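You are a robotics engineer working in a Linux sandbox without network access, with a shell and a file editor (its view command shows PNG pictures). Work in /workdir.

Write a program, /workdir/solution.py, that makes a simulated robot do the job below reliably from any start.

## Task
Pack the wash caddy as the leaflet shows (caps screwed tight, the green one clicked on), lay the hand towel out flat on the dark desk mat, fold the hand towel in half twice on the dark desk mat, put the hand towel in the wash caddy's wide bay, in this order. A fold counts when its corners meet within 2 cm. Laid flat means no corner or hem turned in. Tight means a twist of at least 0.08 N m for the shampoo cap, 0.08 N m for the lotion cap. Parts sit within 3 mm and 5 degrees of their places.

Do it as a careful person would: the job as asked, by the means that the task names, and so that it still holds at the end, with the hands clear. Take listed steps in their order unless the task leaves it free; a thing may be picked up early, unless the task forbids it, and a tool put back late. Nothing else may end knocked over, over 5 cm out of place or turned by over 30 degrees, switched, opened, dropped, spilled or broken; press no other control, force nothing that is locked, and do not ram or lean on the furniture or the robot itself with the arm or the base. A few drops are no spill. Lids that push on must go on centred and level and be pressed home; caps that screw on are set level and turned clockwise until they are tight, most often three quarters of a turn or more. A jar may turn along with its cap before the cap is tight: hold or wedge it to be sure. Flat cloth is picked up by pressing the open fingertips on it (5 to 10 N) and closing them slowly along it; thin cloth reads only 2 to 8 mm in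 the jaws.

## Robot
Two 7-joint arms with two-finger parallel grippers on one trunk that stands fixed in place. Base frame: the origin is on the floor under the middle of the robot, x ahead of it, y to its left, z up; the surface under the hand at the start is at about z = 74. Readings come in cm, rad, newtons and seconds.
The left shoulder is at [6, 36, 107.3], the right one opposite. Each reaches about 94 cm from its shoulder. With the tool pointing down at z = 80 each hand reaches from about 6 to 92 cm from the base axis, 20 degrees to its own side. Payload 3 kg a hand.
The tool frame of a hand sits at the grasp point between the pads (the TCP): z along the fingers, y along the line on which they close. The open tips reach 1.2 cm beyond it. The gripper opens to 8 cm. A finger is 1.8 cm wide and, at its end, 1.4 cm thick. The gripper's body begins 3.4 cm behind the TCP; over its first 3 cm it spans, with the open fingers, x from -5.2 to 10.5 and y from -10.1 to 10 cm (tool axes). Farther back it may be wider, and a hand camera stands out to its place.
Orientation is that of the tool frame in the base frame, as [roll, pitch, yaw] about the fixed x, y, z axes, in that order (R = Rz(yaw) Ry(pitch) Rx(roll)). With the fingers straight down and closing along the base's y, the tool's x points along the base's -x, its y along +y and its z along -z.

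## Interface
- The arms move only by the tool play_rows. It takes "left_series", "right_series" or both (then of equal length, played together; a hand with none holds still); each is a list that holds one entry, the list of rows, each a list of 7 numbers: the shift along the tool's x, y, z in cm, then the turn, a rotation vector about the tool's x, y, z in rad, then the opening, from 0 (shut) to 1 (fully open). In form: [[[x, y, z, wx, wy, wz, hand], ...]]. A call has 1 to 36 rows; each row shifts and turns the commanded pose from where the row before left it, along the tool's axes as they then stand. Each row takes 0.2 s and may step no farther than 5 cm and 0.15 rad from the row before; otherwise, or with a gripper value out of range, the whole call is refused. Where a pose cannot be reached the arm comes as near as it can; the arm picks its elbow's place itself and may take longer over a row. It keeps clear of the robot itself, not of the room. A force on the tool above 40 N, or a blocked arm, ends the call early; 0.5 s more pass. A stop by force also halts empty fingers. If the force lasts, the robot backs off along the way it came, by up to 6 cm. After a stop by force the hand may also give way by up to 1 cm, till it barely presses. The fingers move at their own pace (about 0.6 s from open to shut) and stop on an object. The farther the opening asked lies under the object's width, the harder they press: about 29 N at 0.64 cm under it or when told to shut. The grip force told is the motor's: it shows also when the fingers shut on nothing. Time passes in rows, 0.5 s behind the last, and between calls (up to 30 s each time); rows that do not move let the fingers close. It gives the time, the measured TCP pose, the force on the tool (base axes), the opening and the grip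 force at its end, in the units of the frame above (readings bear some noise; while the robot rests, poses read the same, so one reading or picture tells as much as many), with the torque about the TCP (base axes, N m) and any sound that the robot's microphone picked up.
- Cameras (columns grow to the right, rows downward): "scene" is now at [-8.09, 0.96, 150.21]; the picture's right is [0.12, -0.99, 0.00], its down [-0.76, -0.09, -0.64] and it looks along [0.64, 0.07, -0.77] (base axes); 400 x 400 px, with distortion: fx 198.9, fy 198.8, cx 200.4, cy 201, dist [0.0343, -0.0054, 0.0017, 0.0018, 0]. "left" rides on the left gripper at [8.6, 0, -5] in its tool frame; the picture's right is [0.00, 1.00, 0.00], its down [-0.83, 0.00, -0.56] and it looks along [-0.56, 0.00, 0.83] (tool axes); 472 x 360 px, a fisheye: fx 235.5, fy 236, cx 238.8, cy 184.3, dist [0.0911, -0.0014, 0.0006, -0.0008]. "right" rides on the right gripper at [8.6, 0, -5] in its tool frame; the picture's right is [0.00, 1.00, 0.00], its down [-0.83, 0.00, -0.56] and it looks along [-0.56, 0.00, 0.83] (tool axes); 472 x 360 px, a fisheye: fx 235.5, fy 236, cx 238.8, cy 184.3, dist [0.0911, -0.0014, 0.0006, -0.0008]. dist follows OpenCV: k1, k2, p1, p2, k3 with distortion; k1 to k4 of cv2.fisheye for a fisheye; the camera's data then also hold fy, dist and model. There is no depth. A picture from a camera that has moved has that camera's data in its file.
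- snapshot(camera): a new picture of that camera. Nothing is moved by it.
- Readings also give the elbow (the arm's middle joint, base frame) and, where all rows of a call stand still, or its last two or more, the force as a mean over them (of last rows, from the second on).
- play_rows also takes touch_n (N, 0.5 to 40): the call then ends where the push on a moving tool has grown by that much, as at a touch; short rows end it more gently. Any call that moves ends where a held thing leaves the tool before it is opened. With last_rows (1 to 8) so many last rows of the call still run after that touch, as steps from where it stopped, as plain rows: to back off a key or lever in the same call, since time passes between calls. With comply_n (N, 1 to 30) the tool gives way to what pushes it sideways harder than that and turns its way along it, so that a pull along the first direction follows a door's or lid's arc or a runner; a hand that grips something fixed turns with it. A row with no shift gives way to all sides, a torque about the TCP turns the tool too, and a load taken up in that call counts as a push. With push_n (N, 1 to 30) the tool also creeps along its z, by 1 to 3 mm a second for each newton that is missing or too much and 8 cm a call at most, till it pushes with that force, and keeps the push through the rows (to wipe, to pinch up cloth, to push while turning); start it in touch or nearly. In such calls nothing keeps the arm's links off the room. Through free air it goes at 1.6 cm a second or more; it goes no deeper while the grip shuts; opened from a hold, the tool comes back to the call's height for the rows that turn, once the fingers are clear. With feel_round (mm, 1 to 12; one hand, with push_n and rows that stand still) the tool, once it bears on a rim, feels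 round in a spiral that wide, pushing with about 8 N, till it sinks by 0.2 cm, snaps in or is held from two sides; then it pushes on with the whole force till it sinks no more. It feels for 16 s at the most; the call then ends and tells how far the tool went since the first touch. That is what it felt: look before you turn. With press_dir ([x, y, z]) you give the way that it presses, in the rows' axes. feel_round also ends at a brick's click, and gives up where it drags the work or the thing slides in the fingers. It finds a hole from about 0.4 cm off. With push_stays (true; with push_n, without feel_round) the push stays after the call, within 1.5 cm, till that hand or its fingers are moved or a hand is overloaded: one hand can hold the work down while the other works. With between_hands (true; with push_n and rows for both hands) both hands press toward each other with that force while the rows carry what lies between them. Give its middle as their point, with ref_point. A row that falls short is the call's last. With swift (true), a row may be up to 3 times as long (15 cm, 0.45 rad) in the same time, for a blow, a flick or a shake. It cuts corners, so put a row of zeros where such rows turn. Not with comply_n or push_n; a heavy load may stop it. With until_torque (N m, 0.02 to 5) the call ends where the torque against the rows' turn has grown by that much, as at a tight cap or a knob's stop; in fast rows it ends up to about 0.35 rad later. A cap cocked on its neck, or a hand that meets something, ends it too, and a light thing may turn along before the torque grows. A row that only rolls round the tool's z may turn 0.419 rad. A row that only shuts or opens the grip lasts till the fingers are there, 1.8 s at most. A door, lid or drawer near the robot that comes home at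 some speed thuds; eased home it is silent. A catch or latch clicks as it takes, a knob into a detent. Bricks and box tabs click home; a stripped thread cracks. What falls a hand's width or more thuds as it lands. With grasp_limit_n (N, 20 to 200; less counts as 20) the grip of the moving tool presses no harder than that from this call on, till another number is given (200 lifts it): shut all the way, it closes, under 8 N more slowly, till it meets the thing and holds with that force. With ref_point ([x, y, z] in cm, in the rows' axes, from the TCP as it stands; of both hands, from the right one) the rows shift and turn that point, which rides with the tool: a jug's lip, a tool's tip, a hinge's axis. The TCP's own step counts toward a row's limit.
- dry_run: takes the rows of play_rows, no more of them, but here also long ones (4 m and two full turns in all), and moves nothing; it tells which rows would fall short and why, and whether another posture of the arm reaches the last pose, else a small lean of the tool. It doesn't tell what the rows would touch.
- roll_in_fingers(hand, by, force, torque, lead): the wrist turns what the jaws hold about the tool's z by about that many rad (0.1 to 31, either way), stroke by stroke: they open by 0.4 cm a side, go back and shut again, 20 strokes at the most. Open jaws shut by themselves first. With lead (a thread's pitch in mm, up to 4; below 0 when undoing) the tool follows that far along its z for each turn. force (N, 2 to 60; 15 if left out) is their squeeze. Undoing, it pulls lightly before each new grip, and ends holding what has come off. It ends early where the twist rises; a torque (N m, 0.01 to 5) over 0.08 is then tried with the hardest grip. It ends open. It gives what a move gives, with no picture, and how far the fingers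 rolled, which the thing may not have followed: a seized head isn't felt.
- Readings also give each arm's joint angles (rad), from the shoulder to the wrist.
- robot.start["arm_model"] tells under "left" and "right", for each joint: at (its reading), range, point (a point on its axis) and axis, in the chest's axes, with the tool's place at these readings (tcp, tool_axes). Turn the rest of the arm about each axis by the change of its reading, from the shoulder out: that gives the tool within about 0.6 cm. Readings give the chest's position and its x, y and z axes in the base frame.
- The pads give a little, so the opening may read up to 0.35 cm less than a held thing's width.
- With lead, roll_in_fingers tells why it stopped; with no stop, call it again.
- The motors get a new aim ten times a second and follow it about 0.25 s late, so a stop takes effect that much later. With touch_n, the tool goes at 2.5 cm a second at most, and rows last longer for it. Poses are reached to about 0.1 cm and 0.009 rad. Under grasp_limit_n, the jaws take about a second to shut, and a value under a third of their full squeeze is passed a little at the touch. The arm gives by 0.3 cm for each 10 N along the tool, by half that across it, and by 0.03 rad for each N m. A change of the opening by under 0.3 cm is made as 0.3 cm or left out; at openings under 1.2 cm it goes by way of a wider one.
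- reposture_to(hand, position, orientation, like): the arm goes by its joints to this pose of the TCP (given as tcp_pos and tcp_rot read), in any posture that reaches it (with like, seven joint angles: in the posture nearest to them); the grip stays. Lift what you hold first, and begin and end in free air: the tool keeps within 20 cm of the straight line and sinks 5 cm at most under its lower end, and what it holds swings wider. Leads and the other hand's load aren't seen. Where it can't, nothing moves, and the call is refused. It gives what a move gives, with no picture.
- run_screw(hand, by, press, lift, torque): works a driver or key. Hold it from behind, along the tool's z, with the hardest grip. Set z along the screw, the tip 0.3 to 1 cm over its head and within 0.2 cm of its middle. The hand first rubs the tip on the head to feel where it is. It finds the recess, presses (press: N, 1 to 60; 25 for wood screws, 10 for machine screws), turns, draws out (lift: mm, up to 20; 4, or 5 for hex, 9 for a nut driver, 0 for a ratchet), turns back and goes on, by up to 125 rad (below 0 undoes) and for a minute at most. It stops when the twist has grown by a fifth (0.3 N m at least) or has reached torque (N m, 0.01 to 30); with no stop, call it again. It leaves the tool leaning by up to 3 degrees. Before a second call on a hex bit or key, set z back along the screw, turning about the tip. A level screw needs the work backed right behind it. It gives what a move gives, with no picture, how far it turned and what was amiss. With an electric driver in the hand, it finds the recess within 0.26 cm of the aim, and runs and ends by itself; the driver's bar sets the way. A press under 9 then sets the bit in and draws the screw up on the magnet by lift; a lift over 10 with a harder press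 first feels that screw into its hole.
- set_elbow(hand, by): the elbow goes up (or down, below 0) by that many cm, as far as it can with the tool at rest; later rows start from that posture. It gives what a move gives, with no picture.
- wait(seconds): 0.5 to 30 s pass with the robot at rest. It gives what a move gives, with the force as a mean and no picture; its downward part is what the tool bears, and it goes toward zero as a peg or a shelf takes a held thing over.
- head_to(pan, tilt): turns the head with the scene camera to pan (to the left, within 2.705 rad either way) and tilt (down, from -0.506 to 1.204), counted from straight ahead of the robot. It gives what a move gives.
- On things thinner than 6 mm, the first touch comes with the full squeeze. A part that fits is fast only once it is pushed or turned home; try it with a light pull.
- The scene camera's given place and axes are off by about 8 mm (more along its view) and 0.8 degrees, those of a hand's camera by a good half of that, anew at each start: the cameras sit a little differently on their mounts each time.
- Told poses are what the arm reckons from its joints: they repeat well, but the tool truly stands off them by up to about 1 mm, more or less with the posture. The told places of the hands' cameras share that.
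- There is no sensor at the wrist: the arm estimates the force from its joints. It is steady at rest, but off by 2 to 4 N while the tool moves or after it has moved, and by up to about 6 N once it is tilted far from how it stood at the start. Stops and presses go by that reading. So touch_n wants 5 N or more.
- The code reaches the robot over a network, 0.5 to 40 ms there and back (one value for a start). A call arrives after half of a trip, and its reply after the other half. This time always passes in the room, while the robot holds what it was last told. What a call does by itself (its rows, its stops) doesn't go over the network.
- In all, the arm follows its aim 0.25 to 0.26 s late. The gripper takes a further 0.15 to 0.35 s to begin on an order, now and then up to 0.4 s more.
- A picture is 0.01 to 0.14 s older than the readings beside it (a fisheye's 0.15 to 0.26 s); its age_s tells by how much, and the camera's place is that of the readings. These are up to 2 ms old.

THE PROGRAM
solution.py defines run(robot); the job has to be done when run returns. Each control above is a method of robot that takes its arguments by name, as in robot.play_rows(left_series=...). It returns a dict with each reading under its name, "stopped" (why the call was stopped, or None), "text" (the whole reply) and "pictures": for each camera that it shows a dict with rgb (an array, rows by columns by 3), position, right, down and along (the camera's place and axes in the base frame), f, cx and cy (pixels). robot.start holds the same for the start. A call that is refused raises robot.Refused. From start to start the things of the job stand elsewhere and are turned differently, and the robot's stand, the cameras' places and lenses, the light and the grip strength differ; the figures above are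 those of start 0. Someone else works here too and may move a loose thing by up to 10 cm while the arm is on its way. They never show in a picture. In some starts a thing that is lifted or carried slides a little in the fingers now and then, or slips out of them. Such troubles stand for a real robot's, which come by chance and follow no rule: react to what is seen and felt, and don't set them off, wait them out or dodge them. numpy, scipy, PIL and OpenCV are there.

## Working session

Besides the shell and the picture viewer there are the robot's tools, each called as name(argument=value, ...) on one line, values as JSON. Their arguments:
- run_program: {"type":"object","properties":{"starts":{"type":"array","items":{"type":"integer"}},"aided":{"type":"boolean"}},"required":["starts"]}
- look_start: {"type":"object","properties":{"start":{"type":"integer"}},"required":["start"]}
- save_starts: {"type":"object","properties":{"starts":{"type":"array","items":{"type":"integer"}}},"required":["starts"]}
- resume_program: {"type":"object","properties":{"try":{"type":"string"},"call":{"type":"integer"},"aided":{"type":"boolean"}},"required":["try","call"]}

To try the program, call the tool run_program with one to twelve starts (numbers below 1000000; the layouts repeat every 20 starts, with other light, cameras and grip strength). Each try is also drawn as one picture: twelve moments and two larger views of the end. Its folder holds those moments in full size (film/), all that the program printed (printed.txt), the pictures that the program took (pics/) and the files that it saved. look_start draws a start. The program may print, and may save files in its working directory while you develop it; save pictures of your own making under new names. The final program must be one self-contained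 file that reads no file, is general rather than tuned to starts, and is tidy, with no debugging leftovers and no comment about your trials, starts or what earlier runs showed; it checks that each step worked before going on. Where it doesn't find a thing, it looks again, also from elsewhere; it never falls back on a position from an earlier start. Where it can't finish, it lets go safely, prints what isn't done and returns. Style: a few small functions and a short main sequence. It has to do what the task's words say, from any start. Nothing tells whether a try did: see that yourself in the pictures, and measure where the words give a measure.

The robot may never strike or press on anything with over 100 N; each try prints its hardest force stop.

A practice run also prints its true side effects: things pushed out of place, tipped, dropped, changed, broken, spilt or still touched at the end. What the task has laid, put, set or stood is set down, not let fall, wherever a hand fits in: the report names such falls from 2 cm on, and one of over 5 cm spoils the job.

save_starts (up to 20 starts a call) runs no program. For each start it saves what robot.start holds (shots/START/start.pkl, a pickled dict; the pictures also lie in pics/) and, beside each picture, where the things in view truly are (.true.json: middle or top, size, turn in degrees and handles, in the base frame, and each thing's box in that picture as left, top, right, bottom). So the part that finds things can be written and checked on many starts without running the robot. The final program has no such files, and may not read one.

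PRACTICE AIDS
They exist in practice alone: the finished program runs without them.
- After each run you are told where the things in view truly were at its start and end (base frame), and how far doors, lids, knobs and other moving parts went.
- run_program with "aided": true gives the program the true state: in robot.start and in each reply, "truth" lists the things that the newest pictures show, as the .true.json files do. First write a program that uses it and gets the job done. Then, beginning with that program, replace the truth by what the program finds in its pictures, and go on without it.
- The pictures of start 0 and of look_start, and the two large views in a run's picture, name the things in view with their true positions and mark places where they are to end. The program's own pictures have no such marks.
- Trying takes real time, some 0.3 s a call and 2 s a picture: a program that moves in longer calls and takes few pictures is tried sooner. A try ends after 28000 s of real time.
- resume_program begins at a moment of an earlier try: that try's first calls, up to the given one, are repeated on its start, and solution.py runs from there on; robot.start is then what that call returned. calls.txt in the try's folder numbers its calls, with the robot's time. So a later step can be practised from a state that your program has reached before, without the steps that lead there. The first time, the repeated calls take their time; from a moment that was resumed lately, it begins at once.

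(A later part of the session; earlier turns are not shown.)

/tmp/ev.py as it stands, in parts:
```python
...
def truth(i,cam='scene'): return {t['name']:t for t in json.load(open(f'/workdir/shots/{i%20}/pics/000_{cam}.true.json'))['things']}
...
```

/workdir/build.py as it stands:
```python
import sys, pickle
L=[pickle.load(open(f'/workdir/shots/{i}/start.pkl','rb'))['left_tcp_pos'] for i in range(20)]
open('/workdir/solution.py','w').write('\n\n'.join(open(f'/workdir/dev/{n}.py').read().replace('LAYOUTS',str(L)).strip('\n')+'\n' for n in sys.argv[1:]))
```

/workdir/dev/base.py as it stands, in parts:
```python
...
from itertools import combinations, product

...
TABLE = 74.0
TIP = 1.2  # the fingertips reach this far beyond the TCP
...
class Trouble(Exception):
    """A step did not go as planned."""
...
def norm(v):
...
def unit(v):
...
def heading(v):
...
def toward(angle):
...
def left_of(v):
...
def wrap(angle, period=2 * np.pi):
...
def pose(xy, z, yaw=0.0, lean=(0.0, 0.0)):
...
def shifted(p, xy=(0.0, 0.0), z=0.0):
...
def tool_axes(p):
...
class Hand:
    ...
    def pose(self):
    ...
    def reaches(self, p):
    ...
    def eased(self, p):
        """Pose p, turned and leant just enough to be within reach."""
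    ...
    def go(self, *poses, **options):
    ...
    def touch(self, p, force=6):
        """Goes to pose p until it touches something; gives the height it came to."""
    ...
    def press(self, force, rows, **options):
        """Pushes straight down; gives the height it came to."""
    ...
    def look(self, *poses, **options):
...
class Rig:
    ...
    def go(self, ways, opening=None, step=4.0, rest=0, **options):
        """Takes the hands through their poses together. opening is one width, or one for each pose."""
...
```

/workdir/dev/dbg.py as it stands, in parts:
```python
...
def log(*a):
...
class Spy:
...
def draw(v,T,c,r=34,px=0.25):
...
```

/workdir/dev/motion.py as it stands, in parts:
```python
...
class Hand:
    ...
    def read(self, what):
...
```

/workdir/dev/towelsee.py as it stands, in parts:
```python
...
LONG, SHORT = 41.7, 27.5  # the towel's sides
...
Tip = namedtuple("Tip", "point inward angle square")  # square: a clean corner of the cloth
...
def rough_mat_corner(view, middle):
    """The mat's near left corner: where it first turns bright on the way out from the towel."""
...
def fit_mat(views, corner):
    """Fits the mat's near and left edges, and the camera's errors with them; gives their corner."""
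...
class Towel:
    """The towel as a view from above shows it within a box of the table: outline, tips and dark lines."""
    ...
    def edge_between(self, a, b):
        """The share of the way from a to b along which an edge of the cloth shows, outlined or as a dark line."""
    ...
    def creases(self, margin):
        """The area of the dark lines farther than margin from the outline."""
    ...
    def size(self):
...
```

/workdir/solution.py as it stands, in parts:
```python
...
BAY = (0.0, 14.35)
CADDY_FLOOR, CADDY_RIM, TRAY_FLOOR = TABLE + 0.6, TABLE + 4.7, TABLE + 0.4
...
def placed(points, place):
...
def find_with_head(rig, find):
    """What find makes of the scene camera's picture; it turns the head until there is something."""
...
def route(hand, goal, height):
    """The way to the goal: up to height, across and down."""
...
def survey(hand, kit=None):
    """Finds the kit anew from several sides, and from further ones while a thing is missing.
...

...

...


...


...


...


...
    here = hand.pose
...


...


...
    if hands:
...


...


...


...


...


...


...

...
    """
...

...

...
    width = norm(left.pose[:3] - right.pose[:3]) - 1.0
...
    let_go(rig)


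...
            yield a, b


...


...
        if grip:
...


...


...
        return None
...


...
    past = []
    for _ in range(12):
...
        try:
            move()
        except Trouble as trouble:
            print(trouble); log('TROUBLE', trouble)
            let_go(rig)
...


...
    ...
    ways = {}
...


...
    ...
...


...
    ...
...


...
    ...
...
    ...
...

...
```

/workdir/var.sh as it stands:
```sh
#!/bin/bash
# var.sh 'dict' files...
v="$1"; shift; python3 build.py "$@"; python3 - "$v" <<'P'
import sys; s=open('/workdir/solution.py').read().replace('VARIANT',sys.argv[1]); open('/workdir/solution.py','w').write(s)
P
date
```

View /workdir/v/a.png

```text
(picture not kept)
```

```bash
cd /workdir
cat > dev/toweldo.py <<'P'
# ---------------------------------------------------------------- handling the towel

CLOTH_GRIP = TABLE + TIP + 0.1  # the TCP's height with the fingertips on the cloth
INSET = 1.6  # a hem is gripped this far from its corner
HEM_GRIPS = {1: (5.0, 3.5, 0.085, 0.13), 2: (6.0, 4.3, 0.13, 0.2), 4: (7.0, 5.3, 0.2, 0.32)}  # layers: opening, bite, leans

Desk = namedtuple("Desk", "near left caddy")  # the mat's near and left edges, and the middle of the caddy's left rim
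Grip = namedtuple("Grip", "hand start end opening")  # the poses before and after the fingers close


def is_clear(desk, p):
    """Whether the hand's body keeps off the caddy and off what stands behind that."""
    body = p[:3] + np.array([(10.5, 3, -3.4), (10.5, -3, -3.4), (3.2, 10, -3.4), (3.2, -10, -3.4), (-3.2, 10, -3.4),
                             (-3.2, -10, -3.4), (-5.2, 0, -3.4), (0, 5, 1), (0, -5, 1)]) @ tool_axes(p).T
    x, y = (body[:, :2] - desk.caddy).T
    return not np.any(((y < 0.8) & (body[:, 2] < CADDY_RIM + 0.8)) | ((y < 9) & (x > 17)))


def first_grip(desk, hand, yaw, opening, start, end):
    """The grip that closes across yaw, turned round or pitched as far as reach and room need; or None."""
    for pitch, half_turns in product(sorted(np.arange(-0.35, 0.36, 0.05), key=abs), (0, -1, 1)):
        poses = [p + pose((0, 0), 0, yaw + np.pi * half_turns, pitch * toward(yaw)) for p in (start, end)]
        if all(hand.reaches(p) and is_clear(desk, p) for p in poses):
            return Grip(hand, *poses, opening)


def tip_grip(desk, hand, tip):
    """Pinches up a ridge that runs out into the tip."""
    p = pose(tip.point + tip.inward * (2.6 if tip.square else 2.2), CLOTH_GRIP)
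    return first_grip(desk, hand, heading(tip.inward), 4.0, p, p)


def hem_grip(desk, hand, point, outward, yaw, layers=1):
    """One finger holds the cloth down while the other, on the mat, scoops the hem up against it."""
    opening, bite, lean, last_lean = HEM_GRIPS[layers]
    return first_grip(desk, hand, yaw, opening, pose(point + outward * (opening / 2 - bite), CLOTH_GRIP, 0, lean * outward),
                      pose(point - outward * bite, CLOTH_GRIP, 0, last_lean * outward))


def park(hand, desk):
    """Takes the hand out of the other's way: the right one beyond the caddy, the left one to the mat's end."""
    here = hand.pose
    x = max(desk.caddy[0] - 3, 42)
    y = desk.left - 10 if hand.name == "left" else desk.caddy[1] - 34
    if norm(here[:2] - (x, y)) > 12 or here[2] < TABLE + 20:
        hand.go(hand.eased(shifted(here, z=5)), hand.eased(pose((x, here[1]), TABLE + 24, here[3])), hand.eased(pose((x, y), TABLE + 26)))


def approach(grip, desk):
    hand, goal = grip.hand, grip.start
    over = pose((min(goal[0], max(desk.caddy[0], 45)), goal[1]), TABLE + 20, goal[3])
    hand.go(hand.eased(over), hand.eased(shifted(goal, z=9)), hand.eased(shifted(goal, z=5)), opening=grip.opening)


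def pinch(desk, grips):
    """Presses the open fingertips on the cloth and closes them slowly along it."""
    for grip in grips:
        approach(grip, desk)
    for hand, start, end, opening in grips:
        hand.touch(shifted(start, z=-1.2), 5)
        hand.press(7, 2)
        shares = np.minimum(np.arange(1, 12) / 8, 1)
        hand.go(*(hand.pose + share * (end - start) for share in shares), opening=opening * (1 - shares), push_n=7,
                press_dir=(-tool_axes(start)[2]).tolist())
    hands = [grip.hand for grip in grips]
    hands[0].rig.go({hand: [hand.eased(shifted(hand.pose, z=1.5))] for hand in hands}, step=0.75, rest=1)
    log('PINCH', [hand.gap for hand in hands])
    if not all(hand.holds for hand in hands):
        raise Trouble("the pinch got no cloth")


def let_go(rig, opening=5.0, leave=(0.0, 0.0)):
    """Sets down what the hands hold of the towel, opens them and lifts them off."""
    hands = [hand for hand in (rig.left, rig.right) if hand.opening == 0]
    for hand in hands:
        if hand.holds and hand.pose[2] > TABLE + 6:
            hand.touch(hand.eased(pose(hand.pose, TABLE + 5, hand.pose[3])), 10)
    if hands:
        rig.go({hand: [hand.pose] for hand in hands}, opening=opening, rest=2)
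        rig.go({hand: [hand.eased(shifted(hand.pose, leave, 5))] for hand in hands}, step=2.0)


def carry(rig, ways, **options):
    rig.go({hand: [hand.eased(p) for p in way] for hand, way in ways.items()}, **options)
    if not all(hand.holds for hand in ways):
        raise Trouble("the towel slipped out of the fingers")


def find_desk(rig, kit):
    """Finds the mat's edges from several sides, which also tells the errors of the left hand's camera."""
    hand = rig.left
    middle = find_with_head(rig, towel_middle)
    views = [hand.look(hand.eased(pose(middle + [0, 9], TABLE + 32, 0.0, (0.38, 0.0))), opening=8)]
    corner = rough_mat_corner(views[0], middle)
    for x, y, yaw in ((22, -14, 1.3), (20, -16, -0.1), (18, -22, -1.5), (15, -17, -2.7)):
        views.append(hand.look(hand.eased(pose(corner + [x, y], TABLE + 17, yaw, 0.2 * toward(yaw)))))
    return Desk(*fit_mat(views, corner), placed([0, 24.25, 0], kit["caddy"])[:2])


def see_towel(rig, desk, height=TABLE + 0.3):
    """The towel from above, with the hands clear of it."""
    hand = rig.left
    park(rig.right, desk)
    low, high = np.array([desk.near - 4, desk.caddy[1] - 8]), np.array([desk.near + 50, desk.left + 4])
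    middle = np.array([desk.near + 21, desk.left - 28])
    view = hand.look(*route(hand, pose(middle, TABLE + 32, 0.0, (0.38, 0.0)), 0)[1:], opening=8)
    towel = Towel(view, low, high, height)
    spy_towel(rig, view, towel, desk)
    return towel


def work_corner(rig, desk):
    """Where the flat towel's near right corner is to lie, so that both hands can get at its hems."""
    beside = desk.caddy[1] + 13
    for shift in np.arange(0, 12, 0.5):
        corner = np.array([desk.near + 3.5 + shift, beside + min(shift, 3.5)])
        if norm(corner + [0, LONG - INSET] - rig.left.shoulder[:2]) > 31:
            return corner
    return corner


def hang_and_drag(rig, desk, grip, tip):
    """Lifts the towel by one tip and draws it out into a strip."""
    hand = grip.hand
    first, last = np.array([desk.near + 34, desk.left - 9]), np.array([desk.near + 10, desk.caddy[1] + 14])
    pinch(desk, [grip])
    yaw = grip.end[3] + wrap(heading(first - last) - heading(tip.inward))
    yaw = min(yaw + np.array([-2, 0, 2]) * np.pi, key=lambda a: abs(a - np.mean(hand.yaws(last))))
    way = [pose(first + share * (last - first), TABLE + z, yaw) for share, z in ((0, 53), (0, 48), (0.57, 22), (0.87, 8), (1, 2))]
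    carry(rig, {hand: [shifted(hand.pose, z=14), *way]})
    let_go(rig, 4.0)


def stretch_and_lay(rig, desk, grips, span, depth, corner):
    """Lifts the towel by two corners, pulls it taut to about span and draws it out depth cm away from the robot.

    corner is where its trailing side is to lie, on the line of the right hand.
    """
    pinch(desk, grips)
    right, left = rig.right, rig.left
    across = left.pose[:2] - right.pose[:2]
    yaws = {hand: hand.pose[3] + wrap(np.pi / 2 - heading(across)) for hand in (right, left)}
    centre = corner[1] + span / 2

    def both(width, *stations):
        return {hand: [pose((corner[0] + x, centre + side * width / 2), TABLE + z, yaws[hand]) for x, z in stations]
                for hand, side in ((right, -1), (left, 1))}

    top = (-2.5, depth + 3.5)
    carry(rig, {hand: [shifted(hand.pose, z=10)] for hand in (right, left)})
    carry(rig, both(min(norm(across), span) - 2, top), rest=2)
    carry(rig, both(span + 2.5, top), step=0.5, touch_n=6)
    width = norm(left.pose - right.pose) - 1.0 if False else norm(left.pose[:3] - right.pose[:3]) - 1.0
    log('TAUT', width + 1)
    carry(rig, both(width, (-2.5, depth - 0.5), (0.38 * depth, 0.68 * depth), (0.8 * depth, 7), (depth, 2.3)), step=3)
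    let_go(rig)


def long_hems(towel):
    """The pairs of tips, right one first, between which a long hem lies in the open."""
    for pair in combinations(towel.tips, 2):
        a, b = sorted(pair, key=lambda tip: tip.point[1])
        if 35 < norm(a.point - b.point) < LONG + 3 and (a.square or b.square) and towel.edge_between(a.point, b.point) > 0.75:
            yield a, b


def hem_grips(rig, desk, towel, a, b):
    """The grips of the right and the left hand at the ends of a hem."""
    along = unit(b.point - a.point)
    outward = left_of(along) * np.sign(left_of(along) @ (a.point - towel.middle))
    return [hem_grip(desk, hand, tip.point + INSET * way, outward, heading(way)) if tip.square else tip_grip(desk, hand, tip)
            for hand, tip, way in ((rig.right, a, along), (rig.left, b, -along))]


def spreading_moves(rig, desk, towel):
    """The moves that the towel allows as it lies, the most promising first, as (name, move)."""
    corner = work_corner(rig, desk)
    if towel.spread > 0.56:
        for a, b in sorted(long_hems(towel), key=lambda hem: (hem[0].point[0] + hem[1].point[0]) - 100 * (hem[0].square and hem[1].square)):
            grips = hem_grips(rig, desk, towel, a, b)
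            if all(grips):
                yield "hem", partial(stretch_and_lay, rig, desk, grips, LONG - 2 * INSET, SHORT - 2, corner + [0, INSET])
    for pair in sorted(combinations(towel.tips, 2), key=lambda pair: -norm(pair[0].point - pair[1].point)):
        a, b = sorted(pair, key=lambda tip: tip.point[1])
        grips = [tip_grip(desk, rig.right, a), tip_grip(desk, rig.left, b)]
        if norm(a.point - b.point) > LONG + 2 and b.point[1] - a.point[1] > 25 and all(grips):
            yield "diagonal", partial(stretch_and_lay, rig, desk, grips, 45.0, 21.0, np.array([max(desk.near + 5, 36), desk.caddy[1] + 12.5]))
    for tip in sorted(towel.tips, key=lambda tip: -norm(tip.point - towel.middle) - 4 * tip.square):
        grip = tip_grip(desk, rig.left, tip)
        if grip:
            yield "tip", partial(hang_and_drag, rig, desk, grip, tip)
    middle = Tip(towel.middle, toward(1.0), np.pi, False)
    if grip := tip_grip(desk, rig.left, middle):
        yield "middle", partial(hang_and_drag, rig, desk, grip, middle)


def quad(towel):
    """The four corners: near right, far right, far left, near left."""
    box = cv2.boxPoints(cv2.minAreaRect(np.float32(towel.outline)))
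    box = box[np.argsort([heading(p - towel.middle) for p in box])]
    tips = np.array([tip.point for tip in towel.tips]).reshape(-1, 2)
    return np.array([tips[norm(tips - p).argmin()] if np.any(norm(tips - p) < 3) else p for p in box])


def is_flat(towel):
    corners = quad(towel)
    sides = norm(np.roll(corners, -1, axis=0) - corners)
    log('FLAT?', sides, towel.spread, [t.square for t in towel.tips], towel.creases(0.7))
    return (len(towel.tips) == 4 and all(tip.square for tip in towel.tips) and towel.spread > 0.96
            and np.all(np.abs(sides - [SHORT, LONG, SHORT, LONG]) < 1.2) and towel.creases(0.7) < 3)


def fold_grips(rig, desk, towel):
    """The grips for the first fold, if the towel lies flat and where the hands can fold it."""
    if not is_flat(towel):
        return None
    corners = quad(towel)
    a, b = (Tip(point, None, np.pi / 2, True) for point in corners[[0, 3]])
    grips = hem_grips(rig, desk, towel, a, b)
    return all(grips) and norm(corners[[0, 3]] - work_corner(rig, desk) - [(0, 0), (0, LONG)]).max() < 7 and grips


def spread_out(rig, desk):
    """Lays the towel out flat; gives it as it then lies."""
    past = []
    for _ in range(12):
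        towel = see_towel(rig, desk)
        if fold_grips(rig, desk, towel):
            return towel
        moves = list(spreading_moves(rig, desk, towel))
        if not moves:
            raise Trouble("the towel is out of reach")
        name, move = next((entry for entry in moves if past[-3:] != [entry[0]] * 3), moves[-1])
        past.append(name)
        log('MOVE', name, [m[0] for m in moves])
        try:
            move()
        except Trouble as trouble:
            print(trouble); log('TROUBLE', trouble)
            let_go(rig)
    raise Trouble("the towel does not come flat")


def fold_lengthwise(rig, desk, towel):
    """Both hands lay the near hem on the far one."""
    corners = quad(towel)
    grips = fold_grips(rig, desk, towel)
    pinch(desk, grips)
    along, away = unit(corners[2] - corners[1]), unit(corners[1] - corners[0] + corners[2] - corners[3])
    ways = {}
    for grip, goal in zip(grips, (corners[1] + INSET * along, corners[2] - INSET * along)):
        first, last = grip.hand.pose[:2], goal - 3.0 * away
        ways[grip.hand] = [pose(first + share * (last - first), TABLE + z, grip.end[3]) for share, z in ((0.3, 9.5), (0.55, 10.5), (0.8, 7.5), (1, 3.3))]
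    carry(rig, ways, step=1.5, rest=2)
    let_go(rig, 6.0)


def fold_crosswise(rig, desk, towel):
    """The left hand lays the left end on the right one."""
    corners = quad(towel)
    start, goal = (corners[far] + 4.5 * unit(corners[near] - corners[far]) for far, near in ((2, 3), (1, 0)))
    way = unit(goal - start)
    grip = hem_grip(desk, rig.left, start, -way, heading(left_of(way)), 2)
    if not grip:
        raise Trouble("the towel's end is out of reach")
    pinch(desk, [grip])
    first, last = rig.left.pose[:2], goal - 4.4 * way
    carry(rig, {rig.left: [pose(first + share * (last - first), TABLE + z, grip.end[3], lean * way) for share, z, lean in
                           ((0.35, 13.5, 0.6), (0.6, 14.5, 1.0), (0.87, 10.5, 1.0), (1, 5, 0.55))]}, step=1.5, rest=2)
    let_go(rig, 7.0, 2 * way)


def is_folded(towel, size):
    log('FOLDED?', towel.size(), towel.spread, towel.creases(2.2))
    return np.all(np.abs(towel.size() - size) < 2.5) and towel.creases(2.2) < 12


def put_in_bay(rig, desk, kit, towel):
    """The left hand lifts the packet by its closed end and draws it out in the bay."""
    hand, corners = rig.left, quad(towel)
    start, other = corners[2:].mean(axis=0), corners[:2].mean(axis=0)
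    way = unit(other - start)
    grip = hem_grip(desk, hand, start, -way, heading(left_of(way)), 4)
    if not grip:
        raise Trouble("the packet is out of reach")
    pinch(desk, [grip])
    bay, along = placed([*BAY, 0], kit["caddy"])[:2], toward(kit["caddy"][3])
    yaw = grip.end[3] + wrap(heading(-along) - heading(way))
    here = hand.pose
    carry(rig, {hand: [pose(here[:2] + 13 * way, TABLE + 18, here[3]), pose(here[:2] + 13 * way, TABLE + 28, here[3])]}, step=2)
    carry(rig, {hand: [pose(bay - 8.5 * along, TABLE + z, yaw) for z in (28, 19)]}, step=2)
    carry(rig, {hand: [pose(bay + 5.7 * along, TABLE + 4.3, yaw)]}, step=1.3, rest=2)
    let_go(rig, 7.0)


def stow_towel(rig, kit):
    desk = find_desk(rig, kit)
    log('DESK', desk, rig.left.mount.round(3).tolist())
    towel = spread_out(rig, desk)
    fold_lengthwise(rig, desk, towel)
    towel = see_towel(rig, desk, TABLE + 0.7)
    if not is_folded(towel, (SHORT / 2, LONG)):
        raise Trouble("the first fold is askew")
    fold_crosswise(rig, desk, towel)
    towel = see_towel(rig, desk, TABLE + 1.2)
    if not is_folded(towel, (SHORT / 2, LONG / 2)):
        raise Trouble("the second fold is askew")
    put_in_bay(rig, desk, kit, towel)
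    bay = placed([*BAY, 0], kit["caddy"])[:2]
    view = rig.left.look(*route(rig.left, pose(bay, TABLE + 22, -1.2, 0.3 * toward(-1.2)), 0), opening=8)
    spy_towel(rig, view, Towel(view, bay - 18, bay + 18, TABLE + 2), desk)
P
sed -i 's/width = norm(left.pose - right.pose) - 1.0 if False else /width = /' dev/toweldo.py
sed -i 's/^from itertools import/from functools import partial\nfrom itertools import/' dev/base.py
cat dev/offt.py >> dev/dbg.py
cat >> dev/dbg.py <<'P'
_NT = [0]
def spy_towel(rig, view, towel, desk):
    _NT[0] += 1
    c = desk.caddy + [0, 30.5] if towel.middle[1] > desk.caddy[1] else towel.middle
    cv2.imwrite(f'top{_NT[0]:02d}.png', draw(view, towel, c))
    t = rig.robot.truth.get('hand towel', {})
    log('TOP', _NT[0], round(towel.spread, 2), [(x.point.round(1).tolist(), int(x.square)) for x in towel.tips], t.get('own_corners'), t.get('lies_open'))
P
cat > dev/mt.py <<'P'
def run(robot):
    rig = Rig(Spy(robot))
    try:
        stow_towel(rig, survey(rig.right))
    except Trouble as t:
        log('GIVE UP', t); print('give up', t)
P
./var.sh "" base dbg kitsee kitdo towelsee toweldo mt; python3 -c "import ast;ast.parse(open('solution.py').read())"; python3 -m pyflakes solution.py 2>/dev/null | head
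```

```text
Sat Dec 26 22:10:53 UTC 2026
```

```bash
cd /workdir && ls && ls dev && cat dev/base.py && cat dev/dbg.py && cat var.sh
```

```text
__pycache__
build.py
dev
ev.sh
lg.sh
mont.py
pics
pm.py
runs
shots
solution.py
start0
v
var.sh
base.py
dbg.py
e1.py
e2.py
e3.py
e4.py
e5.py
e6.py
e7.py
e8.py
e9.py
ex.py
fit0.py
kitdo.py
kitsee.py
mk.py
mont.py
motion.py
mt.py
off.py
offt.py
toweldo.py
towelsee.py
"""Packs the wash caddy, then spreads the hand towel, folds it twice and lays it in the wide bay.

Lengths are in cm, in the base frame. A pose is [x, y, z, yaw, lean x, lean y]: the fingers point
down, the hand camera looks along yaw, and the wrist leans that many rad along x and y.
"""
from collections import namedtuple
from functools import partial
from itertools import combinations, product

import cv2
import numpy as np
from scipy.ndimage import gaussian_filter, map_coordinates, minimum_filter1d, uniform_filter
from scipy.spatial.transform import Rotation

TABLE = 74.0
TIP = 1.2  # the fingertips reach this far beyond the TCP
FINGERS_DOWN = np.diag([-1.0, 1.0, -1.0])


class Trouble(Exception):
    """A step did not go as planned."""


# ---------------------------------------------------------------- geometry

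def turn(vector):
    return Rotation.from_rotvec(vector).as_matrix()


def norm(v):
    return np.linalg.norm(v, axis=-1)


def unit(v):
    return v / (np.linalg.norm(v, axis=-1, keepdims=True) + 1e-9)


def heading(v):
    return np.arctan2(v[1], v[0])


def toward(angle):
    return np.array([np.cos(angle), np.sin(angle)])


def left_of(v):
    return np.stack([-v[..., 1], v[..., 0]], axis=-1)


def wrap(angle, period=2 * np.pi):
    return (angle + period / 2) % period - period / 2


def level(xy, z):
    return np.concatenate([xy, np.full(np.shape(xy)[:-1] + (1,), z)], axis=-1)


def pose(xy, z, yaw=0.0, lean=(0.0, 0.0)):
    return np.array([xy[0], xy[1], z, yaw, lean[0], lean[1]], float)


def shifted(p, xy=(0.0, 0.0), z=0.0):
    return p + pose(xy, z)


def tool_axes(p):
    return turn([-p[5], p[4], 0]) @ turn([0, 0, p[3]]) @ FINGERS_DOWN


# ---------------------------------------------------------------- motion

class Hand:
    def __init__(self, rig, name):
        self.rig, self.name = rig, name
        self.opening = min(self.gap, 8.0)
        self.mount = np.zeros(8)  # its camera's errors: shift and turn on the mount, and the arm's sag
        model = rig.robot.start["arm_model"][name]
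        self.shoulder = np.add(rig.state["chest position"], model["point"][0])
        self.yaw_range = np.sort(np.multiply(model["range"][6], -np.dot(model["axis"][6], model["tool_axes"][2])))

    @property
    def gap(self):
        return self.rig.state[f"{self.name}_finger_gap"]

    @property
    def holds(self):
        return self.opening == 0 and self.gap > 0.1

    @property
    def pose(self):
        position = self.rig.state[f"{self.name}_tcp_pos"]
        axes = Rotation.from_euler("xyz", self.rig.state[f"{self.name}_tcp_rot"]).as_matrix()
        lean = -unit(axes[:2, 2]) * np.arccos(np.clip(-axes[2, 2], -1, 1))
        yaw = heading(-(turn([lean[1], -lean[0], 0]) @ axes)[:, 0])
        middle = np.mean(self.yaws(position))
        return pose(position, position[2], middle + wrap(yaw - middle), lean)

    def yaws(self, xy):
        """The least and the greatest yaw that the wrist allows over xy."""
        return heading(xy[:2] - self.shoulder[:2]) + self.yaw_range + [0.25, -0.25]

    def reaches(self, p):
        along = tool_axes(p)[:, 2]
        flange = p[:3] - 21.0 * along - self.shoulder
        wrist = np.hypot(flange @ along, norm(np.cross(flange, along)) - 8.8)
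        low, high = self.yaws(p)
        return 22.3 < wrist < 70.3 and low <= p[3] <= high

    def eased(self, p):
        """Pose p, turned and leant just enough to be within reach."""
        p = pose(p, p[2], np.clip(p[3], *self.yaws(p)), p[4:])
        outward = unit(p[:2] - self.shoulder[:2])
        tries = (p + pose((0, 0), 0, 0, by * outward) for by in sorted(np.linspace(-0.6, 0.6, 25), key=abs))
        return next((q for q in tries if self.reaches(q)), p)

    def go(self, *poses, **options):
        self.rig.go({self: poses or [self.pose]}, **options)

    def touch(self, p, force=6):
        """Goes to pose p until it touches something; gives the height it came to."""
        self.go(p, step=0.5, touch_n=force)
        return self.pose[2]

    def press(self, force, rows, **options):
        """Pushes straight down; gives the height it came to."""
        self.go(rest=rows, push_n=force, press_dir=(-tool_axes(self.pose)[2]).tolist(), **options)
        return self.pose[2]

    def grip(self, opening):
        self.go(opening=opening, rest=2)

    def look(self, *poses, **options):
        self.go(*poses, rest=2, **options)
        return View(self.rig.picture(self.name), self.mount)


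class Rig:
    def __init__(self, robot):
        self.robot, self.state = robot, robot.start
        self.left, self.right = Hand(self, "left"), Hand(self, "right")

    def call(self, control, **arguments):
        try:
            self.state = getattr(self.robot, control)(**arguments)
        except self.robot.Refused as refusal:
            raise Trouble(f"{control} was refused: {refusal}") from None
        return self.state

    def picture(self, camera):
        return self.robot.snapshot(camera=camera)["pictures"][camera]

    def go(self, ways, opening=None, step=4.0, rest=0, **options):
        """Takes the hands through their poses together. opening is one width, or one for each pose."""
        marks = np.array([[hand.pose, *way] for hand, way in ways.items()])
        legs = np.diff(marks, axis=1)
        counts = np.maximum(norm(legs[..., :3]) / step, norm(legs[..., 3:]) / 0.13).max(axis=0)
        counts = np.ceil(np.maximum(counts, 1)).astype(int)
        series = {}
        for hand, mark in zip(ways, marks):
            path = [mark[0], *np.vstack([np.linspace(a, b, n + 1)[1:] for a, b, n in zip(mark, mark[1:], counts)])]
            widths = list(np.repeat(np.broadcast_to(hand.opening if opening is None else opening, len(counts)), counts))
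            hand.opening = widths[-1]
            path, widths = path + path[-1:] * rest, widths + widths[-1:] * rest
            series[f"{hand.name}_series"] = [row(a, b, width) for a, b, width in zip(path, path[1:], widths)]
        for first in range(0, counts.sum() + rest, 36):
            reply = self.call("play_rows", **{name: [rows[first:first + 36]] for name, rows in series.items()}, **options)
            if reply["stopped"] and ("touch_n" in options or "feel_round" in options):
                return
            if reply["stopped"] or "out of reach" in reply["text"]:
                raise Trouble(reply["stopped"] or "a pose was out of reach")


def row(a, b, opening):
    axes = tool_axes(a)
    twist = Rotation.from_matrix(axes.T @ tool_axes(b)).as_rotvec()
    return [*(axes.T @ (b[:3] - a[:3])).tolist(), *twist.tolist(), float(opening) / 8]


# ---------------------------------------------------------------- pictures

HUES = {"pink": 342, "green": 125, "blue": 210, "orange": 27}
MOUNT_SLACK = np.repeat([0.5, 0.008, 0.004], [3, 3, 2])
CONTRASTS = {"pink": (1, -1, 0), "green": (-0.5, 1, -0.5), "blue": (-0.5, -0.5, 1), "orange": (1, 0, -1), "dark": (-0.3, -0.3, -0.3)}


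class View:
    """A picture, freed of its colour cast, with the camera that took it."""

    def __init__(self, picture, mount=np.zeros(8)):
        self.camera, self.mount = picture, mount
        self.axes = Rotation.from_matrix(np.transpose([picture[k] for k in ("right", "down", "along")])).as_matrix()
        rgb = picture["rgb"].astype(np.float32) + 1
        tint = (rgb / rgb.mean(axis=2, keepdims=True)).reshape(-1, 3)
        greyish = np.ptp(tint, axis=1) < max(0.4, np.percentile(np.ptp(tint, axis=1), 20))
        self.rgb = rgb / np.median(tint[greyish], axis=0)
        self.hsv = cv2.cvtColor(cv2.GaussianBlur(self.rgb, (0, 0), 0.8), cv2.COLOR_RGB2HSV)

    def rays(self, points, mount=None):
        mount = self.mount if mount is None else mount
        return ((points - self.camera["position"]) @ (turn([*mount[6:], 0]) @ self.axes) - mount[:3]) @ turn(mount[3:6])

    def project(self, points, mount=None):
        rays, camera = self.rays(points, mount), self.camera
        angle = np.arctan2(norm(rays[..., :2]), rays[..., 2])[..., None]
        if camera["model"] == "fisheye":
            spread, terms = angle, camera["dist"]
        else:
            spread, terms = np.tan(np.minimum(angle, 1.1)), camera["dist"][:2]
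        spread = spread * np.polyval([*terms[::-1], 1], spread ** 2)
        return unit(rays[..., :2]) * spread * [camera["f"], camera["fy"]] + [camera["cx"], camera["cy"]]

    def mask(self, colour):
        hue, saturation, value = np.moveaxis(self.hsv, 2, 0)
        return ((np.abs(wrap(hue - HUES[colour], 360)) < 24) & (saturation > 0.27) & (saturation * value > 12)).astype(np.float32)

    def contrast(self, colour):
        return cv2.GaussianBlur(self.rgb @ np.float32(CONTRASTS[colour]), (0, 0), 0.7)

    def at(self, image, points):
        """The image's values where the points show; NaN outside the picture."""
        return sample(image, self.project(points))


def sample(image, pixels):
    return map_coordinates(image, [pixels[..., 1], pixels[..., 0]], order=1, cval=np.nan)


def grid(centre, reach, spacing):
    """A square of table points: the first index runs along x, the second along y."""
    ticks = np.arange(-reach, reach, spacing)
    return np.stack(np.meshgrid(centre[0] + ticks, centre[1] + ticks, indexing="ij"), axis=-1)


def peak(scores, places):
    index = np.unravel_index(np.argmax(scores), scores.shape)
    return scores[index], places[index]


def colour_edges(view, colour, starts, normals, width):
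    """Where the colour ends, searched from these pixels along their normals."""
    steps = np.arange(-width - 1, width + 1.1, 0.25)
    profiles = sample(view.contrast(colour), starts[:, None] + steps[:, None] * normals[:, None])
    falls = np.nan_to_num(profiles[:, :-8] - profiles[:, 8:])
    best = falls.argmax(axis=1)[:, None]
    weights = np.maximum(falls - 0.7 * falls.max(axis=1, keepdims=True), 0) * (np.abs(np.arange(falls.shape[1]) - best) <= 5)
    offsets = weights @ steps[4:-4] / (weights.sum(axis=1) + 1e-9)
    found = (falls.max(axis=1) > 7) & (np.abs(steps[4:-4][best[:, 0]]) < width)
    return starts + offsets[:, None] * normals, found


def robust_fit(misfit, values, expected, slack, scale):
    """Least squares that discounts misfits beyond scale and holds the values to expected +- slack."""
    free = np.flatnonzero(slack)
    nudges = np.diag(slack)[free]
    errors = misfit(values)
    slopes = np.transpose([(misfit(values + 1e-3 * nudge) - errors) / 1e-3 for nudge in nudges])
    steps = np.zeros(len(free))
    for _ in range(12):
        weighted = slopes.T / (1 + ((errors + slopes @ steps) / scale) ** 2)
        steps = -np.linalg.solve(weighted @ slopes + np.eye(len(free)), weighted @ errors + (values - expected)[free] / slack[free])
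    return values + steps @ nudges


import time as _time, json as _json
_LOG = []
def log(*a):
    s = ' '.join(str(np.round(x, 2).tolist()) if isinstance(x, (np.ndarray, float, np.floating)) else str(x) for x in a)
    with open('log.txt', 'a') as f: f.write(s + '\n')
_LAY = LAYOUTS
def layout(robot):
    return int(np.argmin([np.abs(np.array(l) - robot.start['left_tcp_pos']).sum() for l in _LAY]))
class Spy:
    def __init__(s, r): s._r = r; s.start = r.start; s.Refused = r.Refused; s.n = 0; s.t0 = _time.time(); s.truth = {t['name']: t for t in r.start.get('truth', [])}
    def __getattr__(s, name):
        def f(**kw):
            r = getattr(s._r, name)(**kw); s.n += 1
            if name == "snapshot":
                s.truth.update({t['name']: t for t in r.get('truth', [])}); log(f'  #{s.n} snap', kw['camera']); return r
            hs = [h for h in ('left', 'right') if h + '_series' in kw or kw.get('hand') == h]
            o = {k: (np.round(v, 2).tolist() if not isinstance(v, str) else v) for k, v in kw.items() if not k.endswith('series') and k != 'hand'}
            if 't' not in r: log(f'  #{s.n}', name, r['text']); return r
            known = tuple(['t:', 'left_', 'right_', 'chest', 'head', 'left joints', 'right joints'])
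            extra = [l for l in r['text'].split('\n') if not l.startswith(known)]
            log(f'  #{s.n} t={r["t"]} r={_time.time()-s.t0:.0f}', '' if name == 'play_rows' else name, o or '', *[f'{h[0]}:p{r[h+"_tcp_pos"]} F{r[h+"_ft_force"]} g{r[h+"_finger_gap"]} q{np.round(r[h+"_joint angles"],1).tolist()}' for h in hs], *[e[:300] for e in extra])
            return r
        return f
NAMES={('bottle','pink'):'shampoo bottle',('bottle','green'):'mist bottle',('bottle','blue'):'lotion bottle',('cap','pink'):'shampoo cap',('cap','green'):'mist cap',('cap','blue'):'lotion cap'}
def spy_kit(hand, kit):
    T = hand.rig.robot.truth; out = {}
    for k, v in kit.items():
        n = 'wash caddy' if k == 'caddy' else NAMES[k]
        t = np.zeros(2) if n not in T else np.array(T[n]['centre'][:2]) + ([0, -9.75] if k == 'caddy' else 0)
        out[k if k == 'caddy' else k[0][0] + k[1][0]] = np.r_[v[:2] - t, v[2:3 if k[0] == 'cap' else 4]].round(2).tolist()
    log('KIT', out, hand.mount.round(3).tolist())
def spy(hand, what, thing, p):
    T = hand.rig.robot.truth
    if T:
        hand.rig.robot.snapshot(camera=hand.name); log('SPY', what, thing, p, T[NAMES[thing]]['centre'], T[NAMES['bottle', thing[1]]]['centre'])
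def draw(v,T,c,r=34,px=0.25):
    g=grid(c,r,px); im=np.stack([np.nan_to_num(v.at(v.rgb[...,k],level(g,74.3))) for k in (2,1,0)],-1); im=np.uint8(np.clip(im[::-1,::-1],0,255)).copy()
    P=lambda p:(int(len(g)-1-(p[1]-g[0,0,1])/px),int(len(g)-1-(p[0]-g[0,0,0])/px))
    if T is None: return im
    im[T.at(T.lines,g)[::-1,::-1]>0.06]=(255,0,0)
    for t in T.tips: cv2.circle(im,P(t.point),4,(0,255,0) if t.square else (0,0,255),1); cv2.line(im,P(t.point),P(t.point+3*t.inward),(255,255,255),1)
    for a,b in combinations(T.tips,2):
        d=norm(a.point-b.point)
        if 34<d<44.5 and T.edge_between(a.point,b.point)>0.45: cv2.putText(im,f'{d:.0f}/{T.edge_between(a.point,b.point):.2f}',P((a.point+b.point)/2+[0,8]),0,.4,(255,255,0),1)
    cv2.putText(im,f'{T.spread:.2f} {T.size().round(1)} c{T.creases(1.0):.1f} {T.creases(2.2):.1f}',(4,len(g)-6),0,.45,(255,255,255),1)
    return im
_NT = [0]
def spy_towel(rig, view, towel, desk):
    _NT[0] += 1
    c = desk.caddy + [0, 30.5] if towel.middle[1] > desk.caddy[1] else towel.middle
    cv2.imwrite(f'top{_NT[0]:02d}.png', draw(view, towel, c))
    t = rig.robot.truth.get('hand towel', {})
    log('TOP', _NT[0], round(towel.spread, 2), [(x.point.round(1).tolist(), int(x.square)) for x in towel.tips], t.get('own_corners'), t.get('lies_open'))
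#!/bin/bash
# var.sh 'dict' files...
v="$1"; shift; python3 build.py "$@"; python3 - "$v" <<'P'
import sys; s=open('/workdir/solution.py').read().replace('VARIANT',sys.argv[1]); open('/workdir/solution.py','w').write(s)
P
date
```

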